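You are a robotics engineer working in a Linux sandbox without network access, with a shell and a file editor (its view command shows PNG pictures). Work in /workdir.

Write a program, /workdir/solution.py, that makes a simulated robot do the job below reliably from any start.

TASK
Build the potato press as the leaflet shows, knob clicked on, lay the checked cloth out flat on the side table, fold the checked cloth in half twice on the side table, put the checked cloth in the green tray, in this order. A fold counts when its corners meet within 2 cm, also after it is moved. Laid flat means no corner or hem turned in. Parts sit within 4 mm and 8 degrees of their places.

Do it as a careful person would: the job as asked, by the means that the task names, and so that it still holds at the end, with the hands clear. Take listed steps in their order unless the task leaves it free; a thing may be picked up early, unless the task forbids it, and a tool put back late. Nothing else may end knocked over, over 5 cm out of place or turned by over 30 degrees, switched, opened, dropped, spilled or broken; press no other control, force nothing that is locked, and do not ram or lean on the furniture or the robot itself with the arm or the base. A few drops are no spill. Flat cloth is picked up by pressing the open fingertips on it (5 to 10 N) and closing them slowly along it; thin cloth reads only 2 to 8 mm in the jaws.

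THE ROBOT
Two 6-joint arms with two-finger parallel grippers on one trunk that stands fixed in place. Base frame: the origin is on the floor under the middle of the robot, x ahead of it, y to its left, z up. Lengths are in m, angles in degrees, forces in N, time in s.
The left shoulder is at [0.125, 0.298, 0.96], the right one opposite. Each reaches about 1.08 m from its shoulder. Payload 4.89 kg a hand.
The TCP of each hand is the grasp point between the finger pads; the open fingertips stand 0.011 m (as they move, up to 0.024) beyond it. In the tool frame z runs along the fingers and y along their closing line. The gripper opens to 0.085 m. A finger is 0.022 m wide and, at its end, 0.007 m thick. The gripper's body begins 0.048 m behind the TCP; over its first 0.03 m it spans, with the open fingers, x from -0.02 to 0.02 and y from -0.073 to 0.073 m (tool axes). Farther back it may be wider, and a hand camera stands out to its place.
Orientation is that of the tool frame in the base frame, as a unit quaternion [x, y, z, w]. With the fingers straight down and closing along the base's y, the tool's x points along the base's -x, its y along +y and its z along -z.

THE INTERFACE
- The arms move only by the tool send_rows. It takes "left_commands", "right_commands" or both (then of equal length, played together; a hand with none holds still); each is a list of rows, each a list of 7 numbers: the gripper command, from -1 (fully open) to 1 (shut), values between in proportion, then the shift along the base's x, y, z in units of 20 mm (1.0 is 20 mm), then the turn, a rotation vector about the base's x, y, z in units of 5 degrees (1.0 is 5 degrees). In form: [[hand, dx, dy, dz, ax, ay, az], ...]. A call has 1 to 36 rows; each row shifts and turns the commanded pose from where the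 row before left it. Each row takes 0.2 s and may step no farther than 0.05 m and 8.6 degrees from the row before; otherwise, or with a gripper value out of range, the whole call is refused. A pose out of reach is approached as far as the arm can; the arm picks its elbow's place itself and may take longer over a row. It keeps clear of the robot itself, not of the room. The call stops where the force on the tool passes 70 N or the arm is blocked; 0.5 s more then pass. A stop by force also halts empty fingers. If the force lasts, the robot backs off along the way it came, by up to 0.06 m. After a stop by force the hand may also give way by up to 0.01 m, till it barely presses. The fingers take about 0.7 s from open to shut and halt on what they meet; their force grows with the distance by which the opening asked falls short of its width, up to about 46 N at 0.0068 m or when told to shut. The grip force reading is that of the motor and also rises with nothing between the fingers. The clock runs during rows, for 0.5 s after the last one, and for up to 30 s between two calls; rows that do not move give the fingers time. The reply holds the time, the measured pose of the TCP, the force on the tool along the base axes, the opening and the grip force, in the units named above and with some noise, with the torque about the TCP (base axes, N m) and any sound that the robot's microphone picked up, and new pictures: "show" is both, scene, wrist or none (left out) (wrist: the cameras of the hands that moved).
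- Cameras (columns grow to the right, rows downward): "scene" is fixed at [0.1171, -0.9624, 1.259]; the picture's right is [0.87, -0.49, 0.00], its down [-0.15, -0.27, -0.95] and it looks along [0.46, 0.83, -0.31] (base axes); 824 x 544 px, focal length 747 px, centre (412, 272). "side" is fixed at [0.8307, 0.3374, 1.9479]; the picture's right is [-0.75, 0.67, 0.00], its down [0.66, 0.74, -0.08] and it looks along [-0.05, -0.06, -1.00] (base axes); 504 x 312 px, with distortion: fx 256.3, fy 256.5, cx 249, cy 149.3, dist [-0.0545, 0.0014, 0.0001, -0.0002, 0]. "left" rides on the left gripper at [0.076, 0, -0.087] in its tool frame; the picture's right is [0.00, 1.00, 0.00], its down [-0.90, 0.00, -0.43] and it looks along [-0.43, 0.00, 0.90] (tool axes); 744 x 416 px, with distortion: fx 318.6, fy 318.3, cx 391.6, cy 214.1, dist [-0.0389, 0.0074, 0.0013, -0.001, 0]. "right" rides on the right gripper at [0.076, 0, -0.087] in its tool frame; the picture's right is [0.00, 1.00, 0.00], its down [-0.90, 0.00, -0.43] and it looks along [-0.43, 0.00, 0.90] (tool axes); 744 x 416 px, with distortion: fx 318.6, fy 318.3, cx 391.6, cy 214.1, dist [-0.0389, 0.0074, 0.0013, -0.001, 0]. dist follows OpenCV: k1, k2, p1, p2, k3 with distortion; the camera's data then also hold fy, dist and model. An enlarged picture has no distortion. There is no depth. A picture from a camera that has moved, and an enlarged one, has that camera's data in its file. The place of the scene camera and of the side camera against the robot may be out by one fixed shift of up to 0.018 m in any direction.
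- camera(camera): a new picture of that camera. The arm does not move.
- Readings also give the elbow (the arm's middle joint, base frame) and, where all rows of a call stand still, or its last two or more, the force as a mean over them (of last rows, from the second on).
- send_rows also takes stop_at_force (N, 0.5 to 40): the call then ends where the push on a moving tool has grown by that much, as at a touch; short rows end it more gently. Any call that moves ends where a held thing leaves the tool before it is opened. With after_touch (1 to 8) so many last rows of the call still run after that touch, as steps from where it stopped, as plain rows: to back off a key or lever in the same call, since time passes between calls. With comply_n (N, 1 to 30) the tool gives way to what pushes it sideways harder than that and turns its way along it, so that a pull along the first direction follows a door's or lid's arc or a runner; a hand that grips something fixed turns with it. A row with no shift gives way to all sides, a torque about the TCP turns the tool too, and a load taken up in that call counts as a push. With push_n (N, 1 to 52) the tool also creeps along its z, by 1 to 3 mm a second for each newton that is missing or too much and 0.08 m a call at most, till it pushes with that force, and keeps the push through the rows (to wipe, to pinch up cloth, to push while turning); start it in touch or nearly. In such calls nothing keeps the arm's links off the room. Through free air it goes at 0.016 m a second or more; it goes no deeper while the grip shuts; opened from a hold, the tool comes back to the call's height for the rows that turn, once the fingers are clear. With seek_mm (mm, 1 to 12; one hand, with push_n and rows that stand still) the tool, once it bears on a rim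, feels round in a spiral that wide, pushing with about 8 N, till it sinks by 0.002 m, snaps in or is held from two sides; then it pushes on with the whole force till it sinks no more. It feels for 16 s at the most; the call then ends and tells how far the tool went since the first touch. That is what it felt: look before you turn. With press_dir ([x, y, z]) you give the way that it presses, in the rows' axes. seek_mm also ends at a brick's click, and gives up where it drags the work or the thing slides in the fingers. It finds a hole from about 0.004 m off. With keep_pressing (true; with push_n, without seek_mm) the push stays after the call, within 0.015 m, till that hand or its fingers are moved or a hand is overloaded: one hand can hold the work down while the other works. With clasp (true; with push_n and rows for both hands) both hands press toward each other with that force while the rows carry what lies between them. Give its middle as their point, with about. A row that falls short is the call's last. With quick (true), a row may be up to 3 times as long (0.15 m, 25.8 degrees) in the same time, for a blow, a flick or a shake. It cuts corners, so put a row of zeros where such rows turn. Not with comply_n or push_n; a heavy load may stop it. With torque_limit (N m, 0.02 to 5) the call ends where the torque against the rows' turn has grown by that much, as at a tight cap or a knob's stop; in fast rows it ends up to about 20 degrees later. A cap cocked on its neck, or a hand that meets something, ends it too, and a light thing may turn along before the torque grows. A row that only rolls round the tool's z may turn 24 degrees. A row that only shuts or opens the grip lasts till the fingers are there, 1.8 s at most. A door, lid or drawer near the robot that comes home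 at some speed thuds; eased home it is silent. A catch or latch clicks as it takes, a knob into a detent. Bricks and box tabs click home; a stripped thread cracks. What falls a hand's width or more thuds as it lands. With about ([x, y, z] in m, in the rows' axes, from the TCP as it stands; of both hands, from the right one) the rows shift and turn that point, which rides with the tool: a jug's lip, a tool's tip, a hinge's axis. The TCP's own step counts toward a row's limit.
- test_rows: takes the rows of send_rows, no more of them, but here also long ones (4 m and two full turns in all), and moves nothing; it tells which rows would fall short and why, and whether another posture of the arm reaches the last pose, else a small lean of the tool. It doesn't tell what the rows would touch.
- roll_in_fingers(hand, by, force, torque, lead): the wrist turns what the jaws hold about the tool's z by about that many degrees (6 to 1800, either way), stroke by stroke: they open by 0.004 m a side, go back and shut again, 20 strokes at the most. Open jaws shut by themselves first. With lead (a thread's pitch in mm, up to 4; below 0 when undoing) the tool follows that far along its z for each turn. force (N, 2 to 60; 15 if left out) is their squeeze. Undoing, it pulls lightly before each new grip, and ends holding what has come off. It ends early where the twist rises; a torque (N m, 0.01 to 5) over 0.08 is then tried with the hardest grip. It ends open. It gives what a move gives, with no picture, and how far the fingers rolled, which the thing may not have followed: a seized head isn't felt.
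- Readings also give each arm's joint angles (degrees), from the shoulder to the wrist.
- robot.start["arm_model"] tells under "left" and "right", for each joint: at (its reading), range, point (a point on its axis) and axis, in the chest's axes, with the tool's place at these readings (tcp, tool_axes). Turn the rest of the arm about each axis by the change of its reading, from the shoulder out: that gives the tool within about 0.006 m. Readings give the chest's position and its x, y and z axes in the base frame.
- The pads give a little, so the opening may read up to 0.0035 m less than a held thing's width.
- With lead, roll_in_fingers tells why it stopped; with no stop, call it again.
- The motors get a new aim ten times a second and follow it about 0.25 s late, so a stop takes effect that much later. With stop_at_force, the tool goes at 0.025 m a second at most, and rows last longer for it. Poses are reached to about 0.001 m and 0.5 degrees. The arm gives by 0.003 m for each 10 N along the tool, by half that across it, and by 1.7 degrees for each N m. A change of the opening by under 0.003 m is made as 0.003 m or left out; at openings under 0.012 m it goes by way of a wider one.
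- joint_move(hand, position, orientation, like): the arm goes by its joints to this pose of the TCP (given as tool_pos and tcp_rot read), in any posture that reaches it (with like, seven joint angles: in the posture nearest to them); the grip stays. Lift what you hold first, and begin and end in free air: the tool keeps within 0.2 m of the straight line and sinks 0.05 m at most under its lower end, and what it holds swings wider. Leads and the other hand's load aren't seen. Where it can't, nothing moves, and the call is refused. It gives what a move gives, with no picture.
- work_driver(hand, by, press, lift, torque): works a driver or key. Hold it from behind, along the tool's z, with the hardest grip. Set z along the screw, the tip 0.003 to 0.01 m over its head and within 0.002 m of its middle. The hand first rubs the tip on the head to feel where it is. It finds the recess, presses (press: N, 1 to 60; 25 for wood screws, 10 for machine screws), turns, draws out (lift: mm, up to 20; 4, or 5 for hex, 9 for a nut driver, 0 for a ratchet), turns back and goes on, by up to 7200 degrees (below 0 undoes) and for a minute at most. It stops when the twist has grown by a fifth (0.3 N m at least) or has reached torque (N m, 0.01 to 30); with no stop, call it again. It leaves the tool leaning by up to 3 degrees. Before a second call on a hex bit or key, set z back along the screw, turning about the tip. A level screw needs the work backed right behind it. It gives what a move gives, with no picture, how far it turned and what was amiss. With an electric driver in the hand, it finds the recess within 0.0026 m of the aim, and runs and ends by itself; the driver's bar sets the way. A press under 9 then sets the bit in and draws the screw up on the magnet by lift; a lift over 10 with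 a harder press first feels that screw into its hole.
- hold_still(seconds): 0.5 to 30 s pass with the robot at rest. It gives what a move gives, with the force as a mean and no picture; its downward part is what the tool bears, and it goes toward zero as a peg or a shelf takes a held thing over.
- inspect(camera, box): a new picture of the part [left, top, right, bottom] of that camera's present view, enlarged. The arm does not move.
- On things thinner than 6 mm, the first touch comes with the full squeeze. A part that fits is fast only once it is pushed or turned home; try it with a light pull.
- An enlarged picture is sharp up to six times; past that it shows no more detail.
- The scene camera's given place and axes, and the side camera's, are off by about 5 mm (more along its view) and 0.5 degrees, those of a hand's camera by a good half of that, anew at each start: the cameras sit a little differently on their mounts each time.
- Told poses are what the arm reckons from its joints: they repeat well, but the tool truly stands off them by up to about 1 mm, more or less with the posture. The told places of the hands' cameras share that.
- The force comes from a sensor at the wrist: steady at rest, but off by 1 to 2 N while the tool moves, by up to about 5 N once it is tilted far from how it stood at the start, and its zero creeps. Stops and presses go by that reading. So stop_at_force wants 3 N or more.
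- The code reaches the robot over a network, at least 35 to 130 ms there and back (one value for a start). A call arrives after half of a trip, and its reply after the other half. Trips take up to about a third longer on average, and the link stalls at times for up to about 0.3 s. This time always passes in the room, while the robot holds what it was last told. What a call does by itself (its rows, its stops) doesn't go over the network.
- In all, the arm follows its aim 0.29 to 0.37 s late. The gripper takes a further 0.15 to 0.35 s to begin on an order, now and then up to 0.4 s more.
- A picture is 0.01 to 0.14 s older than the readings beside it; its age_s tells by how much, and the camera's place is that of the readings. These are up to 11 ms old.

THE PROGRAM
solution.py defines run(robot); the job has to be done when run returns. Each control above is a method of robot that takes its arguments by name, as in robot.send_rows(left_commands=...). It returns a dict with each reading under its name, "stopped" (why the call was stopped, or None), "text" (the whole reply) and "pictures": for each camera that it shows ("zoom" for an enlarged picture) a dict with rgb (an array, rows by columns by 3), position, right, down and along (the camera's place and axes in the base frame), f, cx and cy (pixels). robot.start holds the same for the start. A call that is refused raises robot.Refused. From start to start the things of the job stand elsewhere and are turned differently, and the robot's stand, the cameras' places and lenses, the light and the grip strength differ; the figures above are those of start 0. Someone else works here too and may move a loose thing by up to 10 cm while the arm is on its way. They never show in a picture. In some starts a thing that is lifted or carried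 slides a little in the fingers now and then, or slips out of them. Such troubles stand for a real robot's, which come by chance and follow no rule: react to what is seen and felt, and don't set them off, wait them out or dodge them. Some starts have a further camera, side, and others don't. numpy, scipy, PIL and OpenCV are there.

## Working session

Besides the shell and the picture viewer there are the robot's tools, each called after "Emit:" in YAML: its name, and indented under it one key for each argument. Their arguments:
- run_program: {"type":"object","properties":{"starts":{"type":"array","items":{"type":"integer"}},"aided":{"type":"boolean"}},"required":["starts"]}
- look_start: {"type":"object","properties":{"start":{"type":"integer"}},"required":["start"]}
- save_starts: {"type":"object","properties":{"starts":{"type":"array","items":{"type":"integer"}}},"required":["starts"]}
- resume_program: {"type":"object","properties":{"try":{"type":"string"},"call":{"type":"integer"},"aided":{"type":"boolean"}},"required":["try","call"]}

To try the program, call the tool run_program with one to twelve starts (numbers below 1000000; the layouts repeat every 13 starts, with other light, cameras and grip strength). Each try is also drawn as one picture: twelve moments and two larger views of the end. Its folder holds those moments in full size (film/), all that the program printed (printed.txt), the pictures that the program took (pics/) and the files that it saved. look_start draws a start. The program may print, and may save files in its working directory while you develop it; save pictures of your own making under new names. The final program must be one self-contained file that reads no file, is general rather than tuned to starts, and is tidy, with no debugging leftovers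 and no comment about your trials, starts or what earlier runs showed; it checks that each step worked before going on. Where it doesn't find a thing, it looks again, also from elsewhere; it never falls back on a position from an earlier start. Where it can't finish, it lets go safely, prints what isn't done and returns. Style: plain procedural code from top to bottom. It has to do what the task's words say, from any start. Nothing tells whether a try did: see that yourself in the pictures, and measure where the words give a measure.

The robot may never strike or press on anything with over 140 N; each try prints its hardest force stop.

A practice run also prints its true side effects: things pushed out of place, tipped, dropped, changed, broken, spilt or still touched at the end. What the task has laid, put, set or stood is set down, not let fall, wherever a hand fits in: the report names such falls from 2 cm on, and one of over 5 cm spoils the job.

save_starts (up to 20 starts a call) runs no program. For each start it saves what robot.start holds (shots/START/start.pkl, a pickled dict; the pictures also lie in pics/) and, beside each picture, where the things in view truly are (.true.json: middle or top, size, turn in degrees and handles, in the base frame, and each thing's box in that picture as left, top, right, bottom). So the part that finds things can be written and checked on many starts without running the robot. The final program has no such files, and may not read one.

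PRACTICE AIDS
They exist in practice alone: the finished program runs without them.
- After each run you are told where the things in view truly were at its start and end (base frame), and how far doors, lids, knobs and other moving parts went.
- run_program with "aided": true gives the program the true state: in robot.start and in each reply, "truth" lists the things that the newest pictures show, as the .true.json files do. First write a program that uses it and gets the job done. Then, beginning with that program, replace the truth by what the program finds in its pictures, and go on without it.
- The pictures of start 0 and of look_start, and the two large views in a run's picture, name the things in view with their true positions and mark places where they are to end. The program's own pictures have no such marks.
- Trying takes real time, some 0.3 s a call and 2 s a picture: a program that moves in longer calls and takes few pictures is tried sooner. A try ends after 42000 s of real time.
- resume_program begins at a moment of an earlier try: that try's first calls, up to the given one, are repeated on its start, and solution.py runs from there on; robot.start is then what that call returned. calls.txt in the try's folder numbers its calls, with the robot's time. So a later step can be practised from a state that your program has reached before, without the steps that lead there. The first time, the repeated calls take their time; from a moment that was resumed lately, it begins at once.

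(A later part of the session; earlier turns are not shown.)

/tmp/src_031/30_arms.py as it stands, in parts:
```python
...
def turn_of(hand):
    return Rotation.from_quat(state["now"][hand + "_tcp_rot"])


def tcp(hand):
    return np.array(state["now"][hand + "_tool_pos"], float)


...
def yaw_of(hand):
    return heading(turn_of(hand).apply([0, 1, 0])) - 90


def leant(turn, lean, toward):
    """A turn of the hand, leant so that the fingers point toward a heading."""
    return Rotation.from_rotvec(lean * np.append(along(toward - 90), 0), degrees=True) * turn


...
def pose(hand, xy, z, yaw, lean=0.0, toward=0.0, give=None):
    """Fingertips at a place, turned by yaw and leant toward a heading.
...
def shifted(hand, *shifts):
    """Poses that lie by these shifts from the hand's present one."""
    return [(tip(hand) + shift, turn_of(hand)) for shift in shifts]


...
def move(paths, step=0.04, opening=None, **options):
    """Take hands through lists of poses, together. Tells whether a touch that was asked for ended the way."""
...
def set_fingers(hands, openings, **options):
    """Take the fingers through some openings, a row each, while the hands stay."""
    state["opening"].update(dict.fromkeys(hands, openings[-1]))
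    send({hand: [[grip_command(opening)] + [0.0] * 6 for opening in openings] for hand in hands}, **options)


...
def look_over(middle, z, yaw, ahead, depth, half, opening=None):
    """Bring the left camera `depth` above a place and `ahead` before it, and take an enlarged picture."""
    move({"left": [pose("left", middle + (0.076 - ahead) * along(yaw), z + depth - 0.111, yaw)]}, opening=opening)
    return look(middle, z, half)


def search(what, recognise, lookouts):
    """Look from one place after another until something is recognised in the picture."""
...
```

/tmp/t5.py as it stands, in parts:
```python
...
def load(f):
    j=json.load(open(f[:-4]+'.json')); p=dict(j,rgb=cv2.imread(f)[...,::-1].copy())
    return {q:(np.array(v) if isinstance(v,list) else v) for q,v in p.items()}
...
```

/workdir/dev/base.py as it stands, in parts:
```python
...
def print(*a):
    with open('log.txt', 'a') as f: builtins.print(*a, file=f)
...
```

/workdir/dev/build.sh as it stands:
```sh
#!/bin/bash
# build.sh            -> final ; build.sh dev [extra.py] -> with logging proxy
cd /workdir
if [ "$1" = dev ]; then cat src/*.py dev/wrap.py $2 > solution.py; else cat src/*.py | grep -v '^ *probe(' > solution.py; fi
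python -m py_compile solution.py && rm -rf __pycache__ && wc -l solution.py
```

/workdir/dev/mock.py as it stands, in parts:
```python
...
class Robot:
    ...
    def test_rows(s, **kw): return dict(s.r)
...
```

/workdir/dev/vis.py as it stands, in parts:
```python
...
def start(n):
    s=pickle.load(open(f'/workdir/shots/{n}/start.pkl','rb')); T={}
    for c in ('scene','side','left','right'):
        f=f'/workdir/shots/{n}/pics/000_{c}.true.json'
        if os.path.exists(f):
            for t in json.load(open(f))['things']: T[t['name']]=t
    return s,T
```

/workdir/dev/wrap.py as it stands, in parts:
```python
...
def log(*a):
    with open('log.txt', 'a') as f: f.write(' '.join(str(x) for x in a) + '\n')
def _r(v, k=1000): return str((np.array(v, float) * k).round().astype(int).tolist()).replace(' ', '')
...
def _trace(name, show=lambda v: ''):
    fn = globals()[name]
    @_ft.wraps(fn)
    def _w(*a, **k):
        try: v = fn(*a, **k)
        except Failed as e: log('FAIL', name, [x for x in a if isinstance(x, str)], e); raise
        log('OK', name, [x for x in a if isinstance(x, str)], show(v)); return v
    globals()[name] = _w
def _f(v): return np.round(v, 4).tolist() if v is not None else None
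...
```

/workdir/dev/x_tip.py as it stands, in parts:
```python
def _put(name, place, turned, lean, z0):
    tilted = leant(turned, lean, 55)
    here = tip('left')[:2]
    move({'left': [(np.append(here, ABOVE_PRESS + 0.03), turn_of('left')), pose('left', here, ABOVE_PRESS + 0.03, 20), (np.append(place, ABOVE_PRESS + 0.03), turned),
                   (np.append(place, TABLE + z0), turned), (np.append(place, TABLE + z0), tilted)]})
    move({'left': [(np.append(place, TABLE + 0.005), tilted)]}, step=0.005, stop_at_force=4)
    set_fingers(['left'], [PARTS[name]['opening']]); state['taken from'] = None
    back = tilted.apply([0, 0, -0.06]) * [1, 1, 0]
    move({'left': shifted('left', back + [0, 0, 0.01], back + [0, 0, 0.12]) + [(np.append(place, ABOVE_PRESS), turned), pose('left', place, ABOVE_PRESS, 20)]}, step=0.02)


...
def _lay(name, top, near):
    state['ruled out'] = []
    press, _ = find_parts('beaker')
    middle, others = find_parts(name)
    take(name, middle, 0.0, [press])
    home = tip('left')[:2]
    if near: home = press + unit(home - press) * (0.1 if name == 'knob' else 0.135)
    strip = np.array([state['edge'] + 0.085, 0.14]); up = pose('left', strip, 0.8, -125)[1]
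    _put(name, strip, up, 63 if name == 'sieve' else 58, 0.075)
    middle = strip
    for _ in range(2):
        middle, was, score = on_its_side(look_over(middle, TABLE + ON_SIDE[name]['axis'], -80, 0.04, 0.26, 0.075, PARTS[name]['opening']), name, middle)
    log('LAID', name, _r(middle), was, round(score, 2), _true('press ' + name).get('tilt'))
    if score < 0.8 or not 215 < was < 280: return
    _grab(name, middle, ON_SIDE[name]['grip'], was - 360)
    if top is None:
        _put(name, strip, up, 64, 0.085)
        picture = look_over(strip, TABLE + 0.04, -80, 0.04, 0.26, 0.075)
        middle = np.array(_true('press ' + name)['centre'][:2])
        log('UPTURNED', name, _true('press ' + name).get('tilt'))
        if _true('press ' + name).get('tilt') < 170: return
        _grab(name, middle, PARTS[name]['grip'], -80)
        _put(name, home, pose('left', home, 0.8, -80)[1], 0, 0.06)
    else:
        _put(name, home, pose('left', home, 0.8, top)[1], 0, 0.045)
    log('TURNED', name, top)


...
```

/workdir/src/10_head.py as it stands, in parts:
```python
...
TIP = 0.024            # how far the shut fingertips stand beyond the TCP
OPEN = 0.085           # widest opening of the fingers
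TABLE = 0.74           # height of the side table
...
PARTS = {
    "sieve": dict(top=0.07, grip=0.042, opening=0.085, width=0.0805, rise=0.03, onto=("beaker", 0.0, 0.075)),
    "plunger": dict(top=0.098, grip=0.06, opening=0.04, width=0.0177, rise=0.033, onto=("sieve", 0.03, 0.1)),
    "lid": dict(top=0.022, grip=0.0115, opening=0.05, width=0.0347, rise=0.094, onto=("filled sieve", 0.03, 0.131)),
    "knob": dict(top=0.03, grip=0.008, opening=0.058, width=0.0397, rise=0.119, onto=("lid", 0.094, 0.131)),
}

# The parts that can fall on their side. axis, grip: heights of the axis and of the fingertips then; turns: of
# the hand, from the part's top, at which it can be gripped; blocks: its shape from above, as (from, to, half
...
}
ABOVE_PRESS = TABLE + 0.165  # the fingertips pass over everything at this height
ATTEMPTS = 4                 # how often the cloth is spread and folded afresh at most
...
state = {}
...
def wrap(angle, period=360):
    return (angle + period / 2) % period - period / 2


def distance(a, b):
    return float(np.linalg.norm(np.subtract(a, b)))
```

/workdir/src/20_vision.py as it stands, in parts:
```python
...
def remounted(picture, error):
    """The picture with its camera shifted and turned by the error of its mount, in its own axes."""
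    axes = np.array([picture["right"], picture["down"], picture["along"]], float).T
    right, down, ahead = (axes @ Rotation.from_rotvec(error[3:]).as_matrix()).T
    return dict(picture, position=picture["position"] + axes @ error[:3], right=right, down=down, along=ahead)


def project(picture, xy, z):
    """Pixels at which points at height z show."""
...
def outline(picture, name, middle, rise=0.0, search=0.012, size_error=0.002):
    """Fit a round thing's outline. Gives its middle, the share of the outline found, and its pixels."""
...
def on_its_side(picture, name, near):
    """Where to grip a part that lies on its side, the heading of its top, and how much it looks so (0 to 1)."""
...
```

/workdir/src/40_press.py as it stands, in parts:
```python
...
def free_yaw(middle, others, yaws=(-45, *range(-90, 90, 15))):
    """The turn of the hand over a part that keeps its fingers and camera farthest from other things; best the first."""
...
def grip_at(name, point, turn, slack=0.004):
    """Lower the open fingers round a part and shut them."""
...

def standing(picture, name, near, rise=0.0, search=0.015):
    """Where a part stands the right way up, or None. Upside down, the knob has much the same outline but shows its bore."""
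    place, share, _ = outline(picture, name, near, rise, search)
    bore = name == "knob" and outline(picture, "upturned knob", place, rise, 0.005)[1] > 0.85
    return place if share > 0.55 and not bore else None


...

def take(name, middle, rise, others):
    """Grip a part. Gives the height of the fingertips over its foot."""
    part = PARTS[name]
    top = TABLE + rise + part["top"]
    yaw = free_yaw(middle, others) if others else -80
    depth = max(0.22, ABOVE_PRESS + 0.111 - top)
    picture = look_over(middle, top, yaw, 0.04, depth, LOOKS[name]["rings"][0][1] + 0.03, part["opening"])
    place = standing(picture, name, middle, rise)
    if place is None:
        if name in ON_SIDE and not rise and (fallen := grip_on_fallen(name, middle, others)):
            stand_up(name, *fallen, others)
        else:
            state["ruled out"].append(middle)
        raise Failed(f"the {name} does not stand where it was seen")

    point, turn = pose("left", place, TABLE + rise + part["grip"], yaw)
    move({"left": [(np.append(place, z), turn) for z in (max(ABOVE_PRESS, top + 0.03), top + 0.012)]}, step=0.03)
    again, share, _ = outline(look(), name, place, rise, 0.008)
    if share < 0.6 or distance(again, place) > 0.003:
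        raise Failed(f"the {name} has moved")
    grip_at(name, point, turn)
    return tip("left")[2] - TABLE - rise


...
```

View /workdir/m.png

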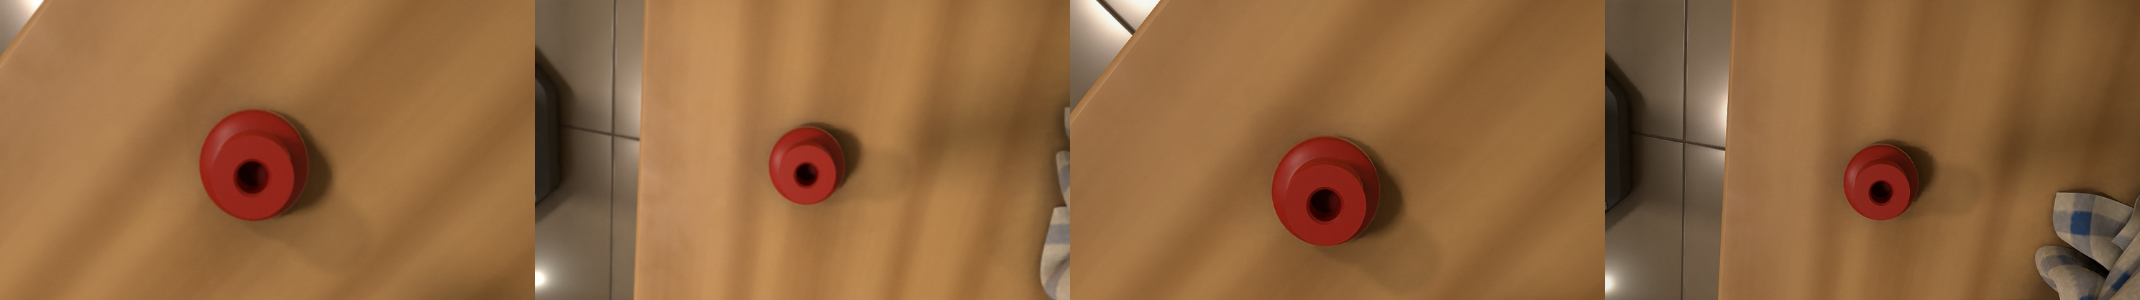

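```bash
cd /workdir && cat > /tmp/slips.py <<'E'
import glob,re,pickle,os
from collections import Counter
n=0;C=Counter()
for d in sorted(glob.glob('runs/0[123]*_start*')):
    run=int(d[5:8])
    if run>=31 or not os.path.exists(d+'/log.txt'): continue
    L=open(d+'/log.txt').read().split('\n')
    if not any(l.startswith('OK take ') for l in L): continue
    n+=1
    for i,l in enumerate(L):
        m=re.match(r"FAIL put_on \['(\w+)'\] (.*)",l)
        if not m: continue
        name=m[1]; res=None
        for k in L[i:]:
            q=re.match(r'  pic (\d+) ',k)
            if q:
                f=glob.glob(d+'/p%03d_*'%int(q[1]))
                if not f: break
                p=pickle.load(open(f[0],'rb'))
                t=[t for t in p['truth'] or [] if t['name'].endswith(name)]
                if t: res=(t[0].get('tilt'),t[0]['centre']); break
        pos=[x for x in L[max(0,i-4):i] if ' l [' in x]
        print(d[5:],name,m[2][:34],re.search(r' l (\S+)',pos[-1])[1] if pos else '',res)
print(n,'starts')
E
python /tmp/slips.py
```

```text
013_start63 lid the press is not where it was [699,186,983] (0, [0.746, 0.504, 0.751])
014_start65 sieve stopped in row 3 (left hand): the  [884,665,896] (0, [0.925, 0.696, 0.775])
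014_start73 lid stopped in row 5 (left hand): the  [689,421,898] (0, [0.688, 0.426, 0.751])
017_start80 lid stopped in row 5 (left hand): the  [717,556,907] (0, [0.697, 0.543, 0.751])
017_start80 lid stopped in row 5 (left hand): the  [696,542,906] (0, [0.696, 0.543, 0.751])
017_start82 sieve stopped in row 3 (left hand): the  [895,640,897] (0, [0.948, 0.719, 0.775])
017_start88 sieve stopped in row 3 (left hand): the  [908,598,896] (81, [0.85, 0.53, 0.785])
018_start100 knob an arm fell short of its aim [889,143,979] None
018_start91 knob stopped in row 5 (left hand): the  [672,363,912] (74, [0.69, 0.477, 0.758])
019_start111 lid the lid is not in the fingers [739,393,915] (0, [0.741, 0.384, 0.751])
019_start113 sieve the sieve is not in the fingers [882,663,896] (0, [0.903, 0.715, 0.775])
028_start123 plunger the plunger is not in the fingers [696,702,940] (0, [0.721, 0.721, 0.789])
028_start128 plunger stopped in row 5 (left hand): the  [686,520,940] (110, [0.596, 0.705, 0.021])
029_start140 lid the lid is not in the fingers [715,411,916] (0, [0.716, 0.411, 0.751])
83 starts
```

```bash
cd /workdir && cat > dev/x_reach.py <<'E'


def _test(point, turn):
    p0, t0 = tcp('left'), turn_of('left')
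    shift = point - turn.apply([0, 0, TIP]) - p0
    swing = (turn * t0.inv()).as_rotvec(degrees=True)
    row = [1.0, *(shift / 0.02 / 4).tolist(), *(swing / 5 / 4).tolist()]
    r = state['robot']._r.test_rows(left_commands=[row] * 4)
    return r['text']


def experiment(robot):
    state.update({"robot": robot, "now": robot.start, "opening": {'left': 0.0, 'right': OPEN}})
    log(robot.start['left_joint angles'], robot.start['left_elbow'], robot.start['right_tool_pos'], robot.start['right_elbow'])
    first = True
    for toward in (55, 35, 75):
        for x, y in ((0.66, 0.14), (0.66, 0.2), (0.66, 0.26), (0.66, 0.34), (0.66, 0.08), (0.70, 0.14)):
            out = []
            for lean in (58, 65, 72, 80):
                t = _test(np.array([x, y, 0.77]), leant(pose('left', (x, y), 0.8, toward - 180)[1], lean, toward))
                if first or (lean == 80 and y == .14): log(t[:500].replace('\n', ' | ')); first = False
                out.append('%d:%s' % (lean, 'body' if 'body' in t else 'short' if 'short' in t else 'ok'))
            log(toward, x, y, *out)
E
dev/build.sh dev dev/x_reach.py; sed -n 24,27p runs/033_start1/calls.txt | cut -c1-120; grep -B9 'FAIL stand_up' runs/033_start4/log.txt | grep -v '^OK' | cut -c1-300; grep -A8 'FAIL stand_up' runs/033_start4/log.txt | tail -8 | cut -c1-300
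```

```text
1380 solution.py
24 33.5 s send_rows
25 41.5 s send_rows
26 43.9 s send_rows
27 44.9 s send_rows
  138.2 #68 stand_up/take/build_press 19 l [866,582,837] F[-1,0,0] w85.1  
  142.0 #69 grip_at/stand_up/take 8 l [865,582,763] F[0,0,0] w85.1  
  144.1 #70 set_fingers/grip_at/stand_up 1 l [865,582,763] F[1,0,2] w79.5  
  152.0 #71 stand_up/take/build_press 36 l [664,140,904] F[0,0,-2] w79.5  
  157.5 #72 stand_up/take/build_press 24 l [664,140,814] F[-1,0,-6] w79.5  ODD ["left hand out of reach, approached as far as the arm can: row 24 (row 24: the arm would meet the robot's body; short by 0.002 m and 5.0 degrees)"]
  158.4 #73 stand_up/take/build_press 14 l [664,140,814] F[-1,0,-6] w79.5  ODD ["left hand out of reach, approached as far as the arm can: row 1 (row 1: the arm would meet the robot's body; short by 0.005 m and 0.0 degrees)"]
FAIL stand_up ['sieve'] an arm fell short of its aim
--
  187.5 #88 stand_up/take/build_press 20 l [887,574,836] F[0,0,0] w85.1  
  191.3 #89 grip_at/stand_up/take 8 l [888,573,762] F[0,0,0] w85.1  
  193.2 #90 set_fingers/grip_at/stand_up 1 l [888,573,762] F[0,0,1] w80.4  
  201.1 #91 stand_up/take/build_press 36 l [664,139,905] F[0,0,-1] w80.4  
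  206.6 #92 stand_up/take/build_press 24 l [663,139,815] F[-1,0,-6] w80.4  ODD ["left hand out of reach, approached as far as the arm can: row 24 (row 24: the arm would meet the robot's body; short by 0.002 m and 5.0 degrees)"]
  207.5 #93 stand_up/take/build_press 15 l [663,139,814] F[-1,0,-6] w80.4  ODD ["left hand out of reach, approached as far as the arm can: row 1 (row 1: the arm would meet the robot's body; short by 0.004 m and 0.0 degrees)"]
FAIL stand_up ['sieve'] an arm fell short of its aim
--
FAIL stand_up ['sieve'] an arm fell short of its aim
FAIL take ['sieve'] an arm fell short of its aim
  208.9 #94 set_fingers/put_back/build_press 4 l [664,139,814] F[-1,-1,-6] w80.4  
  210.6 #95 put_back/build_press/experiment 32 l [664,139,912] F[-1,0,-6] w80.4  ODD ["left hand out of reach, approached as far as the arm can: row 5 (row 5: the arm would meet the robot's body; short by 0.022 m and 8.0 degrees)"]
FAIL put_back ['sieve'] an arm fell short of its aim
FAIL build_press [] an arm fell short of its aim
END 210.6
```

Emit:
resume_program:
  try: "033_start1"
  call: 25
  aided: true

```text
start 1: the program ran to its end; ended at 49 s after 72 calls; force stops 0; side effects: press basket is still touched; picture: runs/034_start1/film.png
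truly, at the start (base frame, m): press beaker middle [0.867, 0.509, 0.777], turned 35.0 degrees; press sieve middle [0.884, 0.685, 0.775], turned -173.0 degrees; press plunger middle [0.764, 0.662, 0.789], turned 48.0 degrees; guide lid middle [0.738, 0.516, 0.751], turned -85.0 degrees; press knob middle [0.851, 0.386, 0.755], turned 57.0 degrees; checked cloth middle [0.905, 0.208, 0.76], its own corners [[0.807, 0.223, 0.75], [0.872, 0.165, 0.741], [0.994, 0.139, 0.741], [0.984, 0.364, 0.747]], 32% lying open; cloth tray top [0.868, -0.178, 0.744], turned -65.0 degrees; green tray middle [0.868, -0.178, 0.752], turned -65.0 degrees
truly, at the end (base frame, m): press beaker middle [0.867, 0.509, 0.777], turned 35.0 degrees; press sieve middle [0.677, 0.139, 0.808], turned 107.0 degrees; press plunger middle [0.764, 0.662, 0.789], turned 48.0 degrees; guide lid middle [0.738, 0.516, 0.751], turned -85.0 degrees; press knob middle [0.851, 0.386, 0.755], turned 57.0 degrees; checked cloth middle [0.905, 0.208, 0.76], its own corners [[0.807, 0.223, 0.75], [0.872, 0.165, 0.741], [0.994, 0.139, 0.741], [0.984, 0.364, 0.747]], 32% lying open; cloth tray top [0.868, -0.178, 0.744], turned -65.0 degrees; green tray middle [0.868, -0.178, 0.752], turned -65.0 degrees
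```

```bash
cd /workdir && cut -c1-520 runs/034_start1/log.txt
```

```text
[13.1, 35.3, 0.0, 89.9, 124.9, 90.2, -111.5] [0.2969, 0.3581, 1.3069] [0.5501, -0.3001, 1.0142] [0.076, -0.4129, 1.3849]
every row is in reach
left hand would fall short: row 4 (row 4: the arm would meet the robot's body; short by 0.019 m and 20.0 degrees; no clear posture reaches the last pose from here; it does with the tool turned by [2.0, 2.0, 15.0] degrees about the base axes)
55 0.66 0.14 58:ok 65:body 72:body 80:body
55 0.66 0.2 58:ok 65:body 72:body 80:body
55 0.66 0.26 58:ok 65:body 72:body 80:body
55 0.66 0.34 58:ok 65:ok 72:body 80:body
55 0.66 0.08 58:ok 65:ok 72:body 80:body
left hand would fall short: row 4 (row 4: the arm would meet the robot's body; short by 0.018 m and 21.0 degrees; no clear posture reaches the last pose from here; it does with the tool turned by [2.0, 2.0, 15.0] degrees about the base axes)
55 0.7 0.14 58:ok 65:body 72:body 80:body
left hand would fall short: row 4 (row 4: the arm would meet the robot's body; short by 0.012 m and 13.0 degrees; no clear posture reaches the last pose from here; it does with the tool turned by [5.0, -10.0, -10.0] degrees about the base axes)
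35 0.66 0.14 58:ok 65:ok 72:ok 80:body
35 0.66 0.2 58:ok 65:ok 72:ok 80:body
35 0.66 0.26 58:ok 65:ok 72:ok 80:ok
35 0.66 0.34 58:ok 65:ok 72:ok 80:ok
35 0.66 0.08 58:ok 65:ok 72:body 80:body
every row is in reach
35 0.7 0.14 58:ok 65:ok 72:ok 80:ok
every row is in reach
75 0.66 0.14 58:ok 65:ok 72:ok 80:ok
75 0.66 0.2 58:ok 65:ok 72:ok 80:ok
75 0.66 0.26 58:ok 65:ok 72:ok 80:ok
75 0.66 0.34 58:ok 65:body 72:body 80:body
75 0.66 0.08 58:ok 65:ok 72:ok 80:ok
every row is in reach
75 0.7 0.14 58:ok 65:ok 72:ok 80:ok
END 41.5
```

```bash
cd /workdir && python - <<'E'
p='src/10_head.py'
s=open(p).read()
a=s.index('# The parts that can fall on their side.'); b=s.index('ABOVE_PRESS =')
s=s[:a]+'''# The parts that can fall on their side. axis, grip: heights of the axis and of the fingertips then; upturned: of the
# fingertips if it is upside down; turns: of the hand, from the part's top, at which it can be gripped; blocks: its
# shape from above, as (from, to, half width, weight) along the axis from the grip; least: the likeness it must have.
ON_SIDE = {
    "sieve": dict(axis=0.042, grip=0.022, upturned=0.042, turns=(180, 0), least=0.65,
                  blocks=((-0.017, 0.017, 0.038, 1.5), (0.017, 0.052, 0.041, 0.5))),
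    "knob": dict(axis=0.018, grip=0.008, upturned=0.005, turns=(180, 0, 90, -90), least=0.85,
                 blocks=((-0.025, -0.008, 0.0135, 1), (-0.008, 0.009, 0.0195, 1))),
}
'''+s[b:]
open(p,'w').write(s)

p='src/40_press.py'
s=open(p).read()
a=s.index('def standing('); b=s.index('def take(')
s=s[:a]+'''def stance(picture, name, near, rise=0.0, search=0.015):
    """Where a part is, and whether it stands "upright", "upturned" or not at all (None).

    Upturned, the knob has much the same outline, but shows its bore.
    """
    place, share, _ = outline(picture, name, near, rise, search)
    if name == "knob" or (name == "sieve" and share < 0.55):
        upturned, its_share, _ = outline(picture, "upturned " + name, place, rise, 0.006)
        if its_share > 0.8:
            return upturned, "upturned"
    return place, None if share < 0.55 else "upright"


def grip_on_fallen(name, middle, others):
    """How to grip a part that lies here on its side or upside down: pose, and the heading of its top. Else None."""
    side = ON_SIDE[name]
    for _ in range(2):
        picture = look_over(middle, TABLE + side["axis"], -80, 0.04, 0.26, 0.075, PARTS[name]["opening"])
        place, how = stance(picture, name, middle, search=0.025)
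        middle, top, score = on_its_side(picture, name, middle)
        if how == "upturned" and score < 0.9:
            yaw = free_yaw(place, others)
            return pose("left", place, TABLE + side["upturned"], yaw, 15, yaw), yaw + 180
        if how == "upright" or score < side["least"]:
            return None
    yaws = [yaw for yaw in wrap(top + np.array(side["turns"])) if yaw > -140]
    return pose("left", middle, TABLE + side["grip"], free_yaw(middle, others, yaws)), top


def stand_up(name, grasp, top, others):
    """Carry a fallen part to free room by the table's edge, and set it down there tilted up by most of a quarter turn.

    The hand can lean that far only with its camera over the part's top; else the part is just laid ready for that.
    """
    (point, turn), toward = grasp, 80
    way_in = [pose("left", point, ABOVE_PRESS, 20), (np.append(point[:2], ABOVE_PRESS), turn), (point + [0, 0, 0.075], turn)]
    move({"left": way_in})
    grip_at(name, point, turn, 0.014)

    places = [(state["edge"] + 0.07, y) for y in (0.14, 0.1, 0.18, 0.06, 0.22)]
    place = max(places, key=lambda place: min(0.2, *(distance(place, other) for other in others)))
    yaw = yaw_of("left") + toward - top
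    lean = 70 if abs(wrap(yaw + 180 - toward)) < 45 else 0
    way_out = [pose("left", place, ABOVE_PRESS, yaw), pose("left", place, ABOVE_PRESS, 20)]
    lowered = [pose("left", place, TABLE + 0.075, yaw, angle, toward) for angle in (0, lean)]
    move({"left": way_in[::-1] + way_out[::-1] + lowered}, step=0.03)
    move({"left": shifted("left", [0, 0, -0.07])}, step=0.005, stop_at_force=4)
    set_fingers(["left"], [PARTS[name]["opening"]])
    state["taken from"] = None
    back = turn_of("left").apply([0, 0, -0.06]) * [1, 1, 0]
    move({"left": shifted("left", back + [0, 0, 0.01], back + [0, 0, 0.12]) + way_out}, step=0.02)


'''+s[b:]
s=s.replace('''    place = standing(picture, name, middle, rise)
    if place is None:''','''    place, how = stance(picture, name, middle, rise)
    if how != "upright":''')
open(p,'w').write(s)

p='dev/x_tip.py'
s=open(p).read()
s=s.replace("leant(turned, lean, 55)","leant(turned, lean, 80)").replace("0.8, -125)","0.8, -100)").replace("63 if name == 'sieve' else 58","70 if name == 'sieve' else 58").replace("up, 64, 0.085","up, 70, 0.085").replace("215 < was < 280","235 < was < 300")
s+="_trace('stance', lambda v: (_f(v[0]), v[1]))\n"
open(p,'w').write(s)
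E
dev/build.sh && cat > /tmp/t8.py <<'E'
import sys,glob,pickle,numpy as np
sys.path.insert(0,'/workdir'); import solution as S
def pk(f):
    p=pickle.load(open(f,'rb')); return S.remounted(p,p['mount'])
from collections import defaultdict,Counter
R=defaultdict(list)
for f in sorted(sum([glob.glob(f'runs/{r}*/p*Z.pkl') for r in sys.argv[1:]],[])):
    if 'take' not in f and 'fallen' not in f: continue
    p=pk(f)
    for t in p['truth'] or []:
        name=t['name'].split()[-1]
        if name in('knob','sieve') and t['centre'][2]<(.765 if name=='knob' else .79):
            c=np.array(t['centre'][:2]); u=S.project(p,c,t['centre'][2]); H,W=p['rgb'].shape[:2]
            if not(.3*W<u[0]<.7*W and .25*H<u[1]<.75*H): continue
            k=round(t.get('tilt',0)/90)
            for d in ([0,0],[.007,0],[-.006,.01]):
                pl,how=S.stance(p,name,c+d,search=.025 if 'fallen' in f else .015)
                R[name,k].append((how,1000*np.linalg.norm(pl-c),S.on_its_side(p,name,c)[2] if d==[0,0] and 'fallen' in f else np.nan))
for k in sorted(R):
    v=np.array([x[1:] for x in R[k]])
    print(k,dict(Counter(x[0] for x in R[k])),'err',np.percentile(v[:,0],[50,100]).round(1),'side score',np.nanpercentile(v[:,1],[0,50,100]).round(2))
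E
python /tmp/t8.py 029 031 032 033 2>&1 | grep -v -i warn; rm -rf __pycache__
```

```text
1274 solution.py
  return _nanquantile_unchecked(
('knob', 0) {'upright': 189} err [0.9 1.9] side score [nan nan nan]
('knob', 1) {None: 323, 'upturned': 1} err [1.5 6. ] side score [0.86 0.91 0.95]
('knob', 2) {'upturned': 252} err [1.  1.8] side score [0.84 0.85 0.85]
('sieve', 0) {'upright': 294} err [0.9 4.1] side score [nan nan nan]
('sieve', 1) {None: 18} err [5.5 7.9] side score [0.8  0.84 0.85]
```

```bash
cd /workdir && python - <<'E'
p='src/40_press.py'
s=open(p).read()
s=s.replace('its_share > 0.8:','its_share > 0.85:')
s=s.replace('''        middle, top, score = on_its_side(picture, name, middle)
        if how == "upturned" and score < 0.9:
            yaw = free_yaw(place, others)
            return pose("left", place, TABLE + side["upturned"], yaw, 15, yaw), yaw + 180
''','''        if how == "upturned":
            yaw = free_yaw(place, others)
            return pose("left", place, TABLE + side["upturned"], yaw, 15, yaw), yaw + 180
        middle, top, score = on_its_side(picture, name, middle)
''')
open(p,'w').write(s)
E
sed -n '/^def grip_on_fallen/,/^def stand_up/p' src/40_press.py; dev/build.sh dev dev/x_tip.py
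```

```text
def grip_on_fallen(name, middle, others):
    """How to grip a part that lies here on its side or upside down: pose, and the heading of its top. Else None."""
    side = ON_SIDE[name]
    for _ in range(2):
        picture = look_over(middle, TABLE + side["axis"], -80, 0.04, 0.26, 0.075, PARTS[name]["opening"])
        place, how = stance(picture, name, middle, search=0.025)
        if how == "upturned":
            yaw = free_yaw(place, others)
            return pose("left", place, TABLE + side["upturned"], yaw, 15, yaw), yaw + 180
        middle, top, score = on_its_side(picture, name, middle)
        if how == "upright" or score < side["least"]:
            return None
    yaws = [yaw for yaw in wrap(top + np.array(side["turns"])) if yaw > -140]
    return pose("left", middle, TABLE + side["grip"], free_yaw(middle, others, yaws)), top


def stand_up(name, grasp, top, others):
1426 solution.py
```

Emit:
run_program:
  starts: [1,5,6,7,8,9,12]
  aided: true

```text
start 1: the program ran to its end; ended at 453 s after 210 calls; force stops 0; side effects: none; picture: runs/035_start1/film.png
truly, at the start (base frame, m): press beaker middle [0.867, 0.509, 0.777], turned 35.0 degrees; press sieve middle [0.884, 0.685, 0.775], turned -173.0 degrees; press plunger middle [0.764, 0.662, 0.789], turned 48.0 degrees; guide lid middle [0.738, 0.516, 0.751], turned -85.0 degrees; press knob middle [0.851, 0.386, 0.755], turned 57.0 degrees; checked cloth middle [0.905, 0.208, 0.76], its own corners [[0.807, 0.223, 0.75], [0.872, 0.165, 0.741], [0.994, 0.139, 0.741], [0.984, 0.364, 0.747]], 32% lying open; cloth tray top [0.868, -0.178, 0.744], turned -65.0 degrees; green tray middle [0.868, -0.178, 0.752], turned -65.0 degrees
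truly, at the end (base frame, m): press beaker middle [0.868, 0.509, 0.777], turned 35.0 degrees; press sieve middle [0.867, 0.509, 0.805], turned -79.0 degrees; press plunger middle [0.867, 0.508, 0.822], turned 13.0 degrees; guide lid middle [0.867, 0.508, 0.845], turned -120.0 degrees; press knob middle [0.867, 0.508, 0.873], turned -43.0 degrees; checked cloth middle [0.905, 0.208, 0.76], its own corners [[0.807, 0.223, 0.75], [0.872, 0.165, 0.741], [0.994, 0.139, 0.741], [0.984, 0.364, 0.747]], 32% lying open; side table top [0.895, 0.2, 0.74], turned -90.0 degrees; cloth tray top [0.868, -0.178, 0.744], turned -65.0 degrees; potato press leaflet middle [1.073, 0.608, 0.873], turned -88.0 degrees; green tray middle [0.868, -0.178, 0.752], turned -65.0 degrees
truly, parts that move: door lever turns from 0 (shut) to 40 (open) degrees: -0 at the start, -0 to -0 on the way, -0 at the end

start 5: the program ran to its end; ended at 231 s after 160 calls; force stops 0; side effects: none; picture: runs/035_start5/film.png
truly, at the start (base frame, m): press beaker middle [0.765, 0.416, 0.777], turned -2.0 degrees; press sieve middle [0.872, 0.634, 0.775], turned -108.0 degrees; press plunger middle [0.683, 0.685, 0.789], turned -19.0 degrees; guide lid middle [0.737, 0.556, 0.751], turned -87.0 degrees; press knob middle [0.665, 0.354, 0.755], turned -13.0 degrees; checked cloth middle [0.857, 0.148, 0.759], its own corners [[0.764, 0.157, 0.75], [0.812, 0.087, 0.741], [0.938, 0.07, 0.741], [0.903, 0.309, 0.741]], 28% lying open; side table top [0.895, 0.2, 0.74], turned -90.0 degrees; cloth tray top [0.894, -0.114, 0.744], turned -99.0 degrees
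truly, at the end (base frame, m): press beaker middle [0.765, 0.416, 0.777], turned -2.0 degrees; press sieve middle [0.844, 0.542, 0.785], turned -75.0 degrees; press plunger middle [0.683, 0.685, 0.789], turned -19.0 degrees; guide lid middle [0.737, 0.556, 0.751], turned -87.0 degrees; press knob middle [0.684, 0.435, 0.755], turned -12.0 degrees; checked cloth middle [0.857, 0.148, 0.759], its own corners [[0.764, 0.157, 0.75], [0.812, 0.087, 0.741], [0.938, 0.07, 0.741], [0.903, 0.309, 0.741]], 28% lying open; side table top [0.895, 0.2, 0.74], turned -90.0 degrees; cloth tray top [0.894, -0.114, 0.744], turned -99.0 degrees; potato press leaflet middle [1.073, 0.53, 0.873], turned -90.0 degrees
the sieve has moved

start 6: the program ran to its end; ended at 539 s after 296 calls; force stops 0; side effects: none; picture: runs/035_start6/film.png
truly, at the start (base frame, m): press beaker middle [0.797, 0.457, 0.777], turned -80.0 degrees; press sieve middle [0.877, 0.641, 0.775], turned -85.0 degrees; press plunger middle [0.697, 0.701, 0.789], turned 137.0 degrees; guide lid middle [0.657, 0.551, 0.751], turned -46.0 degrees; press knob middle [0.67, 0.332, 0.755], turned -8.0 degrees; checked cloth middle [0.827, 0.215, 0.76], its own corners [[0.733, 0.242, 0.746], [0.798, 0.165, 0.741], [0.935, 0.163, 0.741], [0.826, 0.347, 0.741]], 27% lying open; side table top [0.895, 0.25, 0.74], turned -90.0 degrees; cloth tray top [0.792, -0.116, 0.744], turned -65.0 degrees
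truly, at the end (base frame, m): press beaker middle [0.797, 0.457, 0.777], turned -80.0 degrees; press sieve middle [0.796, 0.456, 0.805], turned -180.0 degrees; press plunger middle [0.796, 0.456, 0.822], turned 102.0 degrees; guide lid middle [0.796, 0.456, 0.845], turned -82.0 degrees; press knob middle [0.836, 0.053, 0.758], turned -95.0 degrees; checked cloth middle [0.828, 0.215, 0.76], its own corners [[0.733, 0.242, 0.746], [0.798, 0.165, 0.741], [0.935, 0.163, 0.741], [0.826, 0.347, 0.741]], 27% lying open; side table top [0.895, 0.25, 0.74], turned -90.0 degrees; cloth tray top [0.792, -0.116, 0.744], turned -65.0 degrees; green tray middle [0.792, -0.116, 0.752], turned -65.0 degrees
truly, parts that move: door lever turns from 0 (shut) to 40 (open) degrees: -0 at the start, -0 to -0 on the way, -0 at the end
the fingers met something over the knob

start 7: the program ran to its end; ended at 471 s after 218 calls; force stops 0; side effects: none; picture: runs/035_start7/film.png
truly, at the start (base frame, m): press beaker middle [0.867, 0.447, 0.777], turned -80.0 degrees; press sieve middle [0.904, 0.587, 0.775], turned -84.0 degrees; press plunger middle [0.79, 0.657, 0.789], turned -11.0 degrees; guide lid middle [0.74, 0.393, 0.751], turned 11.0 degrees; press knob middle [0.657, 0.511, 0.755], turned 64.0 degrees; checked cloth middle [0.847, 0.15, 0.765], its own corners [[0.778, 0.184, 0.741], [0.834, 0.091, 0.741], [0.926, 0.085, 0.741], [0.846, 0.266, 0.764]], 18% lying open; cloth tray top [0.826, -0.07, 0.744], turned -104.0 degrees; green tray middle [0.826, -0.07, 0.752], turned -104.0 degrees
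truly, at the end (base frame, m): press beaker middle [0.874, 0.446, 0.777], turned -84.0 degrees; press sieve middle [0.874, 0.446, 0.805], turned -49.0 degrees; press plunger middle [0.876, 0.446, 0.822], turned -1.0 degrees; guide lid middle [0.876, 0.446, 0.845], turned -143.0 degrees; press knob middle [0.876, 0.446, 0.873], turned 68.0 degrees; checked cloth middle [0.847, 0.15, 0.765], its own corners [[0.778, 0.184, 0.741], [0.834, 0.091, 0.741], [0.926, 0.085, 0.741], [0.846, 0.266, 0.764]], 18% lying open; side table top [0.895, 0.2, 0.74], turned -90.0 degrees; cloth tray top [0.826, -0.07, 0.744], turned -104.0 degrees; potato press leaflet middle [1.084, 0.605, 0.873], turned -90.0 degrees; green tray middle [0.826, -0.07, 0.752], turned -104.0 degrees
truly, parts that move: door lever turns from 0 (shut) to 40 (open) degrees: -0 at the start, -0 to -0 on the way, -0 at the end

start 8: the program ran to its end; ended at 411 s after 199 calls; force stops 0; side effects: none; picture: runs/035_start8/film.png
truly, at the start (base frame, m): press beaker middle [0.9, 0.45, 0.777], turned -45.0 degrees; press sieve middle [0.899, 0.63, 0.775], turned -164.0 degrees; press plunger middle [0.696, 0.642, 0.789], turned 173.0 degrees; guide lid middle [0.69, 0.422, 0.751], turned 70.0 degrees; press knob middle [0.789, 0.468, 0.755], turned 10.0 degrees; checked cloth middle [0.862, 0.168, 0.761], its own corners [[0.777, 0.213, 0.752], [0.827, 0.123, 0.741], [0.923, 0.07, 0.741], [0.964, 0.298, 0.741]], 30% lying open; side table top [0.895, 0.2, 0.74], turned -90.0 degrees; cloth tray top [0.858, -0.165, 0.744], turned -116.0 degrees; door lever middle [0.489, 0.972, 1.021], turned to -0.0 degrees (shut 0.0, open 40.0)
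truly, at the end (base frame, m): press beaker middle [0.901, 0.45, 0.777], turned -45.0 degrees; press sieve middle [0.902, 0.451, 0.805], turned -79.0 degrees; press plunger middle [0.903, 0.452, 0.822], turned 139.0 degrees; guide lid middle [0.902, 0.452, 0.845], turned -25.0 degrees; press knob middle [0.903, 0.452, 0.873], turned 91.0 degrees; checked cloth middle [0.862, 0.168, 0.761], its own corners [[0.777, 0.213, 0.752], [0.827, 0.123, 0.741], [0.923, 0.07, 0.741], [0.964, 0.298, 0.741]], 30% lying open; side table top [0.895, 0.2, 0.74], turned -90.0 degrees; cloth tray top [0.858, -0.165, 0.744], turned -116.0 degrees; potato press leaflet middle [1.084, 0.605, 0.873], turned -90.0 degrees; green tray middle [0.858, -0.165, 0.752], turned -116.0 degrees
truly, parts that move: door lever turns from 0 (shut) to 40 (open) degrees: -0 at the start, -0 to -0 on the way, -0 at the end

start 9: the program ran to its end; ended at 475 s after 275 calls; force stops 0; side effects: press knob on the floor; picture: runs/035_start9/film.png
truly, at the start (base frame, m): press beaker middle [0.878, 0.494, 0.777], turned -58.0 degrees; press sieve middle [0.882, 0.663, 0.775], turned -1.0 degrees; press plunger middle [0.745, 0.585, 0.789], turned -90.0 degrees; guide lid middle [0.708, 0.346, 0.751], turned 179.0 degrees; press knob middle [0.666, 0.676, 0.755], turned -113.0 degrees; checked cloth middle [0.828, 0.141, 0.762], its own corners [[0.738, 0.175, 0.748], [0.795, 0.091, 0.741], [0.908, 0.054, 0.741], [0.908, 0.291, 0.741]], 31% lying open; side table top [0.895, 0.2, 0.74], turned -90.0 degrees; cloth tray top [0.839, -0.081, 0.744], turned -94.0 degrees; green tray middle [0.839, -0.081, 0.752], turned -94.0 degrees
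truly, at the end (base frame, m): press beaker middle [0.878, 0.494, 0.777], turned -58.0 degrees; press sieve middle [0.879, 0.493, 0.805], turned 47.0 degrees; press plunger middle [0.879, 0.494, 0.822], turned -125.0 degrees; guide lid middle [0.879, 0.493, 0.845], turned 144.0 degrees; press knob middle [0.741, -0.222, 0.015], turned -140.0 degrees; checked cloth middle [0.828, 0.139, 0.759], its own corners [[0.739, 0.172, 0.745], [0.799, 0.097, 0.741], [0.908, 0.053, 0.741], [0.908, 0.291, 0.741]], 31% lying open; side table top [0.895, 0.2, 0.74], turned -90.0 degrees; cloth tray top [0.839, -0.081, 0.744], turned -94.0 degrees
truly, parts that move: door lever turns from 0 (shut) to 40 (open) degrees: -0 at the start, -0 to -0 on the way, -0 at the end
the knob is not to be seen

start 12: the program ran to its end; ended at 459 s after 217 calls; force stops 0; side effects: none; picture: runs/035_start12/film.png
truly, at the start (base frame, m): press beaker middle [0.874, 0.477, 0.777], turned -55.0 degrees; press sieve middle [0.862, 0.625, 0.775], turned -125.0 degrees; press plunger middle [0.718, 0.646, 0.789], turned -44.0 degrees; guide lid middle [0.717, 0.504, 0.751], turned -90.0 degrees; press knob middle [0.673, 0.352, 0.755], turned 111.0 degrees; checked cloth middle [0.818, 0.135, 0.766], its own corners [[0.751, 0.177, 0.748], [0.785, 0.082, 0.741], [0.913, 0.059, 0.744], [0.792, 0.207, 0.78]], 19% lying open; side table top [0.895, 0.2, 0.74], turned -90.0 degrees; cloth tray top [0.925, -0.111, 0.744], turned -69.0 degrees
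truly, at the end (base frame, m): press beaker middle [0.889, 0.47, 0.777], turned -109.0 degrees; press sieve middle [0.89, 0.469, 0.828], turned 135.0 degrees; press plunger middle [0.718, 0.646, 0.789], turned -44.0 degrees; guide lid middle [0.717, 0.504, 0.751], turned -90.0 degrees; press knob middle [0.664, 0.359, 0.758], turned 107.0 degrees; checked cloth middle [0.818, 0.135, 0.766], its own corners [[0.751, 0.177, 0.748], [0.785, 0.082, 0.741], [0.913, 0.059, 0.744], [0.792, 0.207, 0.78]], 19% lying open; side table top [0.895, 0.2, 0.74], turned -90.0 degrees; cloth tray top [0.925, -0.111, 0.744], turned -69.0 degrees; green tray middle [0.925, -0.111, 0.752], turned -69.0 degrees
the sieve does not stand where it was seen
```

```bash
cd /workdir; for s in 1 5 6 7 8 9 12; do echo "== $s"; grep -E '^(LAID|UPTURNED|TURNED|LAYFAIL|BUILD|FAIL (stand|put|aim|build)|OK stand_up|OK grip_on_fallen|OK sits|CRASH)' runs/035_start$s/log.txt | sed "s/stopped in row.*left the.*/SLIP/;s/OK grip_on_fallen/G/;s/OK stand_up.*/UP/;s/OK sits_in_press/sits/;s/[]['()]//g" | cut -c1-64 | uniq -c | sed 's/^ *1 //;s/^ *//' | tr '\n' ';' | cut -c1-900; echo; done; echo; awk '/^BUILD/{f=1} f' runs/035_start5/log.txt | grep -E 'pic|outline|stance|FAIL' | head -12 | cut -c1-100;  awk '/^BUILD/{f=1} f' runs/035_start12/log.txt | grep -E 'pic.*(take|grip)|outline|stance|FAIL|on_its' | head -24 | cut -c1-100
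```

```text
== 1
LAID sieve 677,157 256 0.86 81;TURNED sieve -105;LAID knob 675,125 260 0.93 76;UPTURNED knob 180;LAYFAIL knob the knob is not in the fingers;BUILD;G sieve 0.8795, 0.6462, 0.762, 256;UP;sits sieve 1.0;sits plunger 1.0;sits lid 1.0;G knob 0.6755, 0.0263, 0.745, 135;UP;G knob 0.6673, 0.1275, 0.748, 84;UP;

== 5
LAID sieve 674,155 264 0.86 81;TURNED sieve 10;LAYFAIL knob the knob has moved;BUILD;FAIL build_press  the sieve has moved;

== 6
LAID sieve 678,158 256 0.86 81;LAYFAIL sieve SLIP;LAID knob 670,127 260 0.95 74;LAYFAIL knob SLIP;BUILD;sits sieve 1.0;sits plunger 1.0;FAIL put_on lid SLIP;sits lid 1.0;G knob 0.8278, 0.054, 0.748, 168;FAIL stand_up knob the fingers met something over the knob;G knob 0.8277, 0.0552, 0.748, 164;FAIL stand_up knob the fingers met something over the knob;G knob 0.8281, 0.0549, 0.748, 164;FAIL stand_up knob the fingers met something over the knob;G knob 0.8278, 0.0553, 0.748, 164;FAIL stand_up knob the fingers met something over the knob;G knob 0.828, 0.055, 0.748, 164;FAIL stand_up knob the fingers met something over the knob;G knob 0.8278, 0.0549, 0.748, 164;FAIL stand_up knob the fingers met something over the knob;G knob 0.8281, 0.0549, 0.748, 164;FAIL stand_up knob the fingers met something over the knob;G knob 0.8282, 0.0549, 0.748, 164;FAIL stand_up knob the fingers met something ove

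== 7
LAID sieve 698,153 264 0.85 81;TURNED sieve 50;LAID knob 668,127 256 0.93 76;UPTURNED knob 180;TURNED knob None;BUILD;G sieve 0.8686, 0.5939, 0.762, 52;UP;sits sieve 1.0;sits plunger 1.0;sits lid 1.0;G knob 0.774, 0.4749, 0.745, 150;UP;G knob 0.6647, 0.1242, 0.748, 76;UP;

== 8
LAID sieve 683,157 260 0.85 81;TURNED sieve 85;LAID knob 674,126 260 0.93 76;TURNED knob 50;BUILD;G sieve 0.8975, 0.6222, 0.762, 84;UP;sits sieve 1.0;sits plunger 1.0;sits lid 1.0;G knob 0.7904, 0.471, 0.748, 48;UP;G knob 0.6622, 0.1429, 0.748, 80;UP;

== 9
LAID sieve 690,153 264 0.78 81;LAID knob 606,70 0 0.0 180;BUILD;G sieve 0.7094, 0.1514, 0.762, 268;UP;sits sieve 1.0;sits plunger 1.0;sits lid 1.0;FAIL build_press  the knob is not to be seen;

== 12
LAID sieve 680,160 260 0.86 81;UPTURNED sieve 180;TURNED sieve None;LAID knob 671,124 256 0.94 75;TURNED knob -40;BUILD;G sieve None;sits sieve 0.0;7 G sieve None;FAIL build_press  the sieve does not stand where it was seen;


  pic 18 findparts-buildpress call 53
  pic 19 findparts-buildpress call 55
  pic 20 take-buildpressZ call 57
OK outline ['sieve'] ([0.7655, 0.4125], 0.89)
OK stance ['sieve'] ([0.7655, 0.4125], 'upright')
  pic 21 take-buildpress call 59
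OK outline ['sieve'] ([0.766, 0.4095], 0.57)
FAIL take ['sieve'] the sieve has moved
  pic 22 findparts-buildpress call 64
  pic 23 take-buildpressZ call 66
OK outline ['sieve'] ([0.7659, 0.4123], 0.82)
OK stance ['sieve'] ([0.7659, 0.4123], 'upright')
  pic 23 take-buildpressZ call 82
OK outline ['sieve'] ([0.83, 0.1885], 0.28)
OK outline ['upturned sieve'] ([0.8336, 0.1874], 0.31)
OK stance ['sieve'] ([0.83, 0.1885], None)
  pic 24 griponfallen-takeZ call 84
OK outline ['sieve'] ([0.8401, 0.1931], 0.12)
OK outline ['upturned sieve'] ([0.8433, 0.1923], 0.4)
OK stance ['sieve'] ([0.8401, 0.1931], None)
OK on_its_side ['sieve'] ([0.7979, 0.1648], 268, 0.53)
FAIL take ['sieve'] the sieve does not stand where it was seen
  pic 26 take-buildpressZ call 90
OK outline ['sieve'] ([0.8617, 0.6239], 0.62)
OK stance ['sieve'] ([0.8617, 0.6239], 'upright')
  pic 27 take-buildpress call 92
OK outline ['sieve'] ([0.8615, 0.6243], 0.62)
OK outline ['beaker'] ([0.8745, 0.4762], 0.69)
OK outline ['pin'] ([0.8744, 0.4775], 0.6)
OK outline ['beaker'] ([0.8794, 0.4731], 0.68)
OK outline ['pin'] ([0.8799, 0.4728], 0.5)
OK outline ['beaker'] ([0.8852, 0.4731], 0.73)
OK outline ['pin'] ([0.8826, 0.4744], 0.59)
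OK outline ['sieve'] ([0.8922, 0.4629], 0.42)
  pic 32 take-buildpressZ call 119
OK outline ['sieve'] ([0.8916, 0.4648], 0.0)
```

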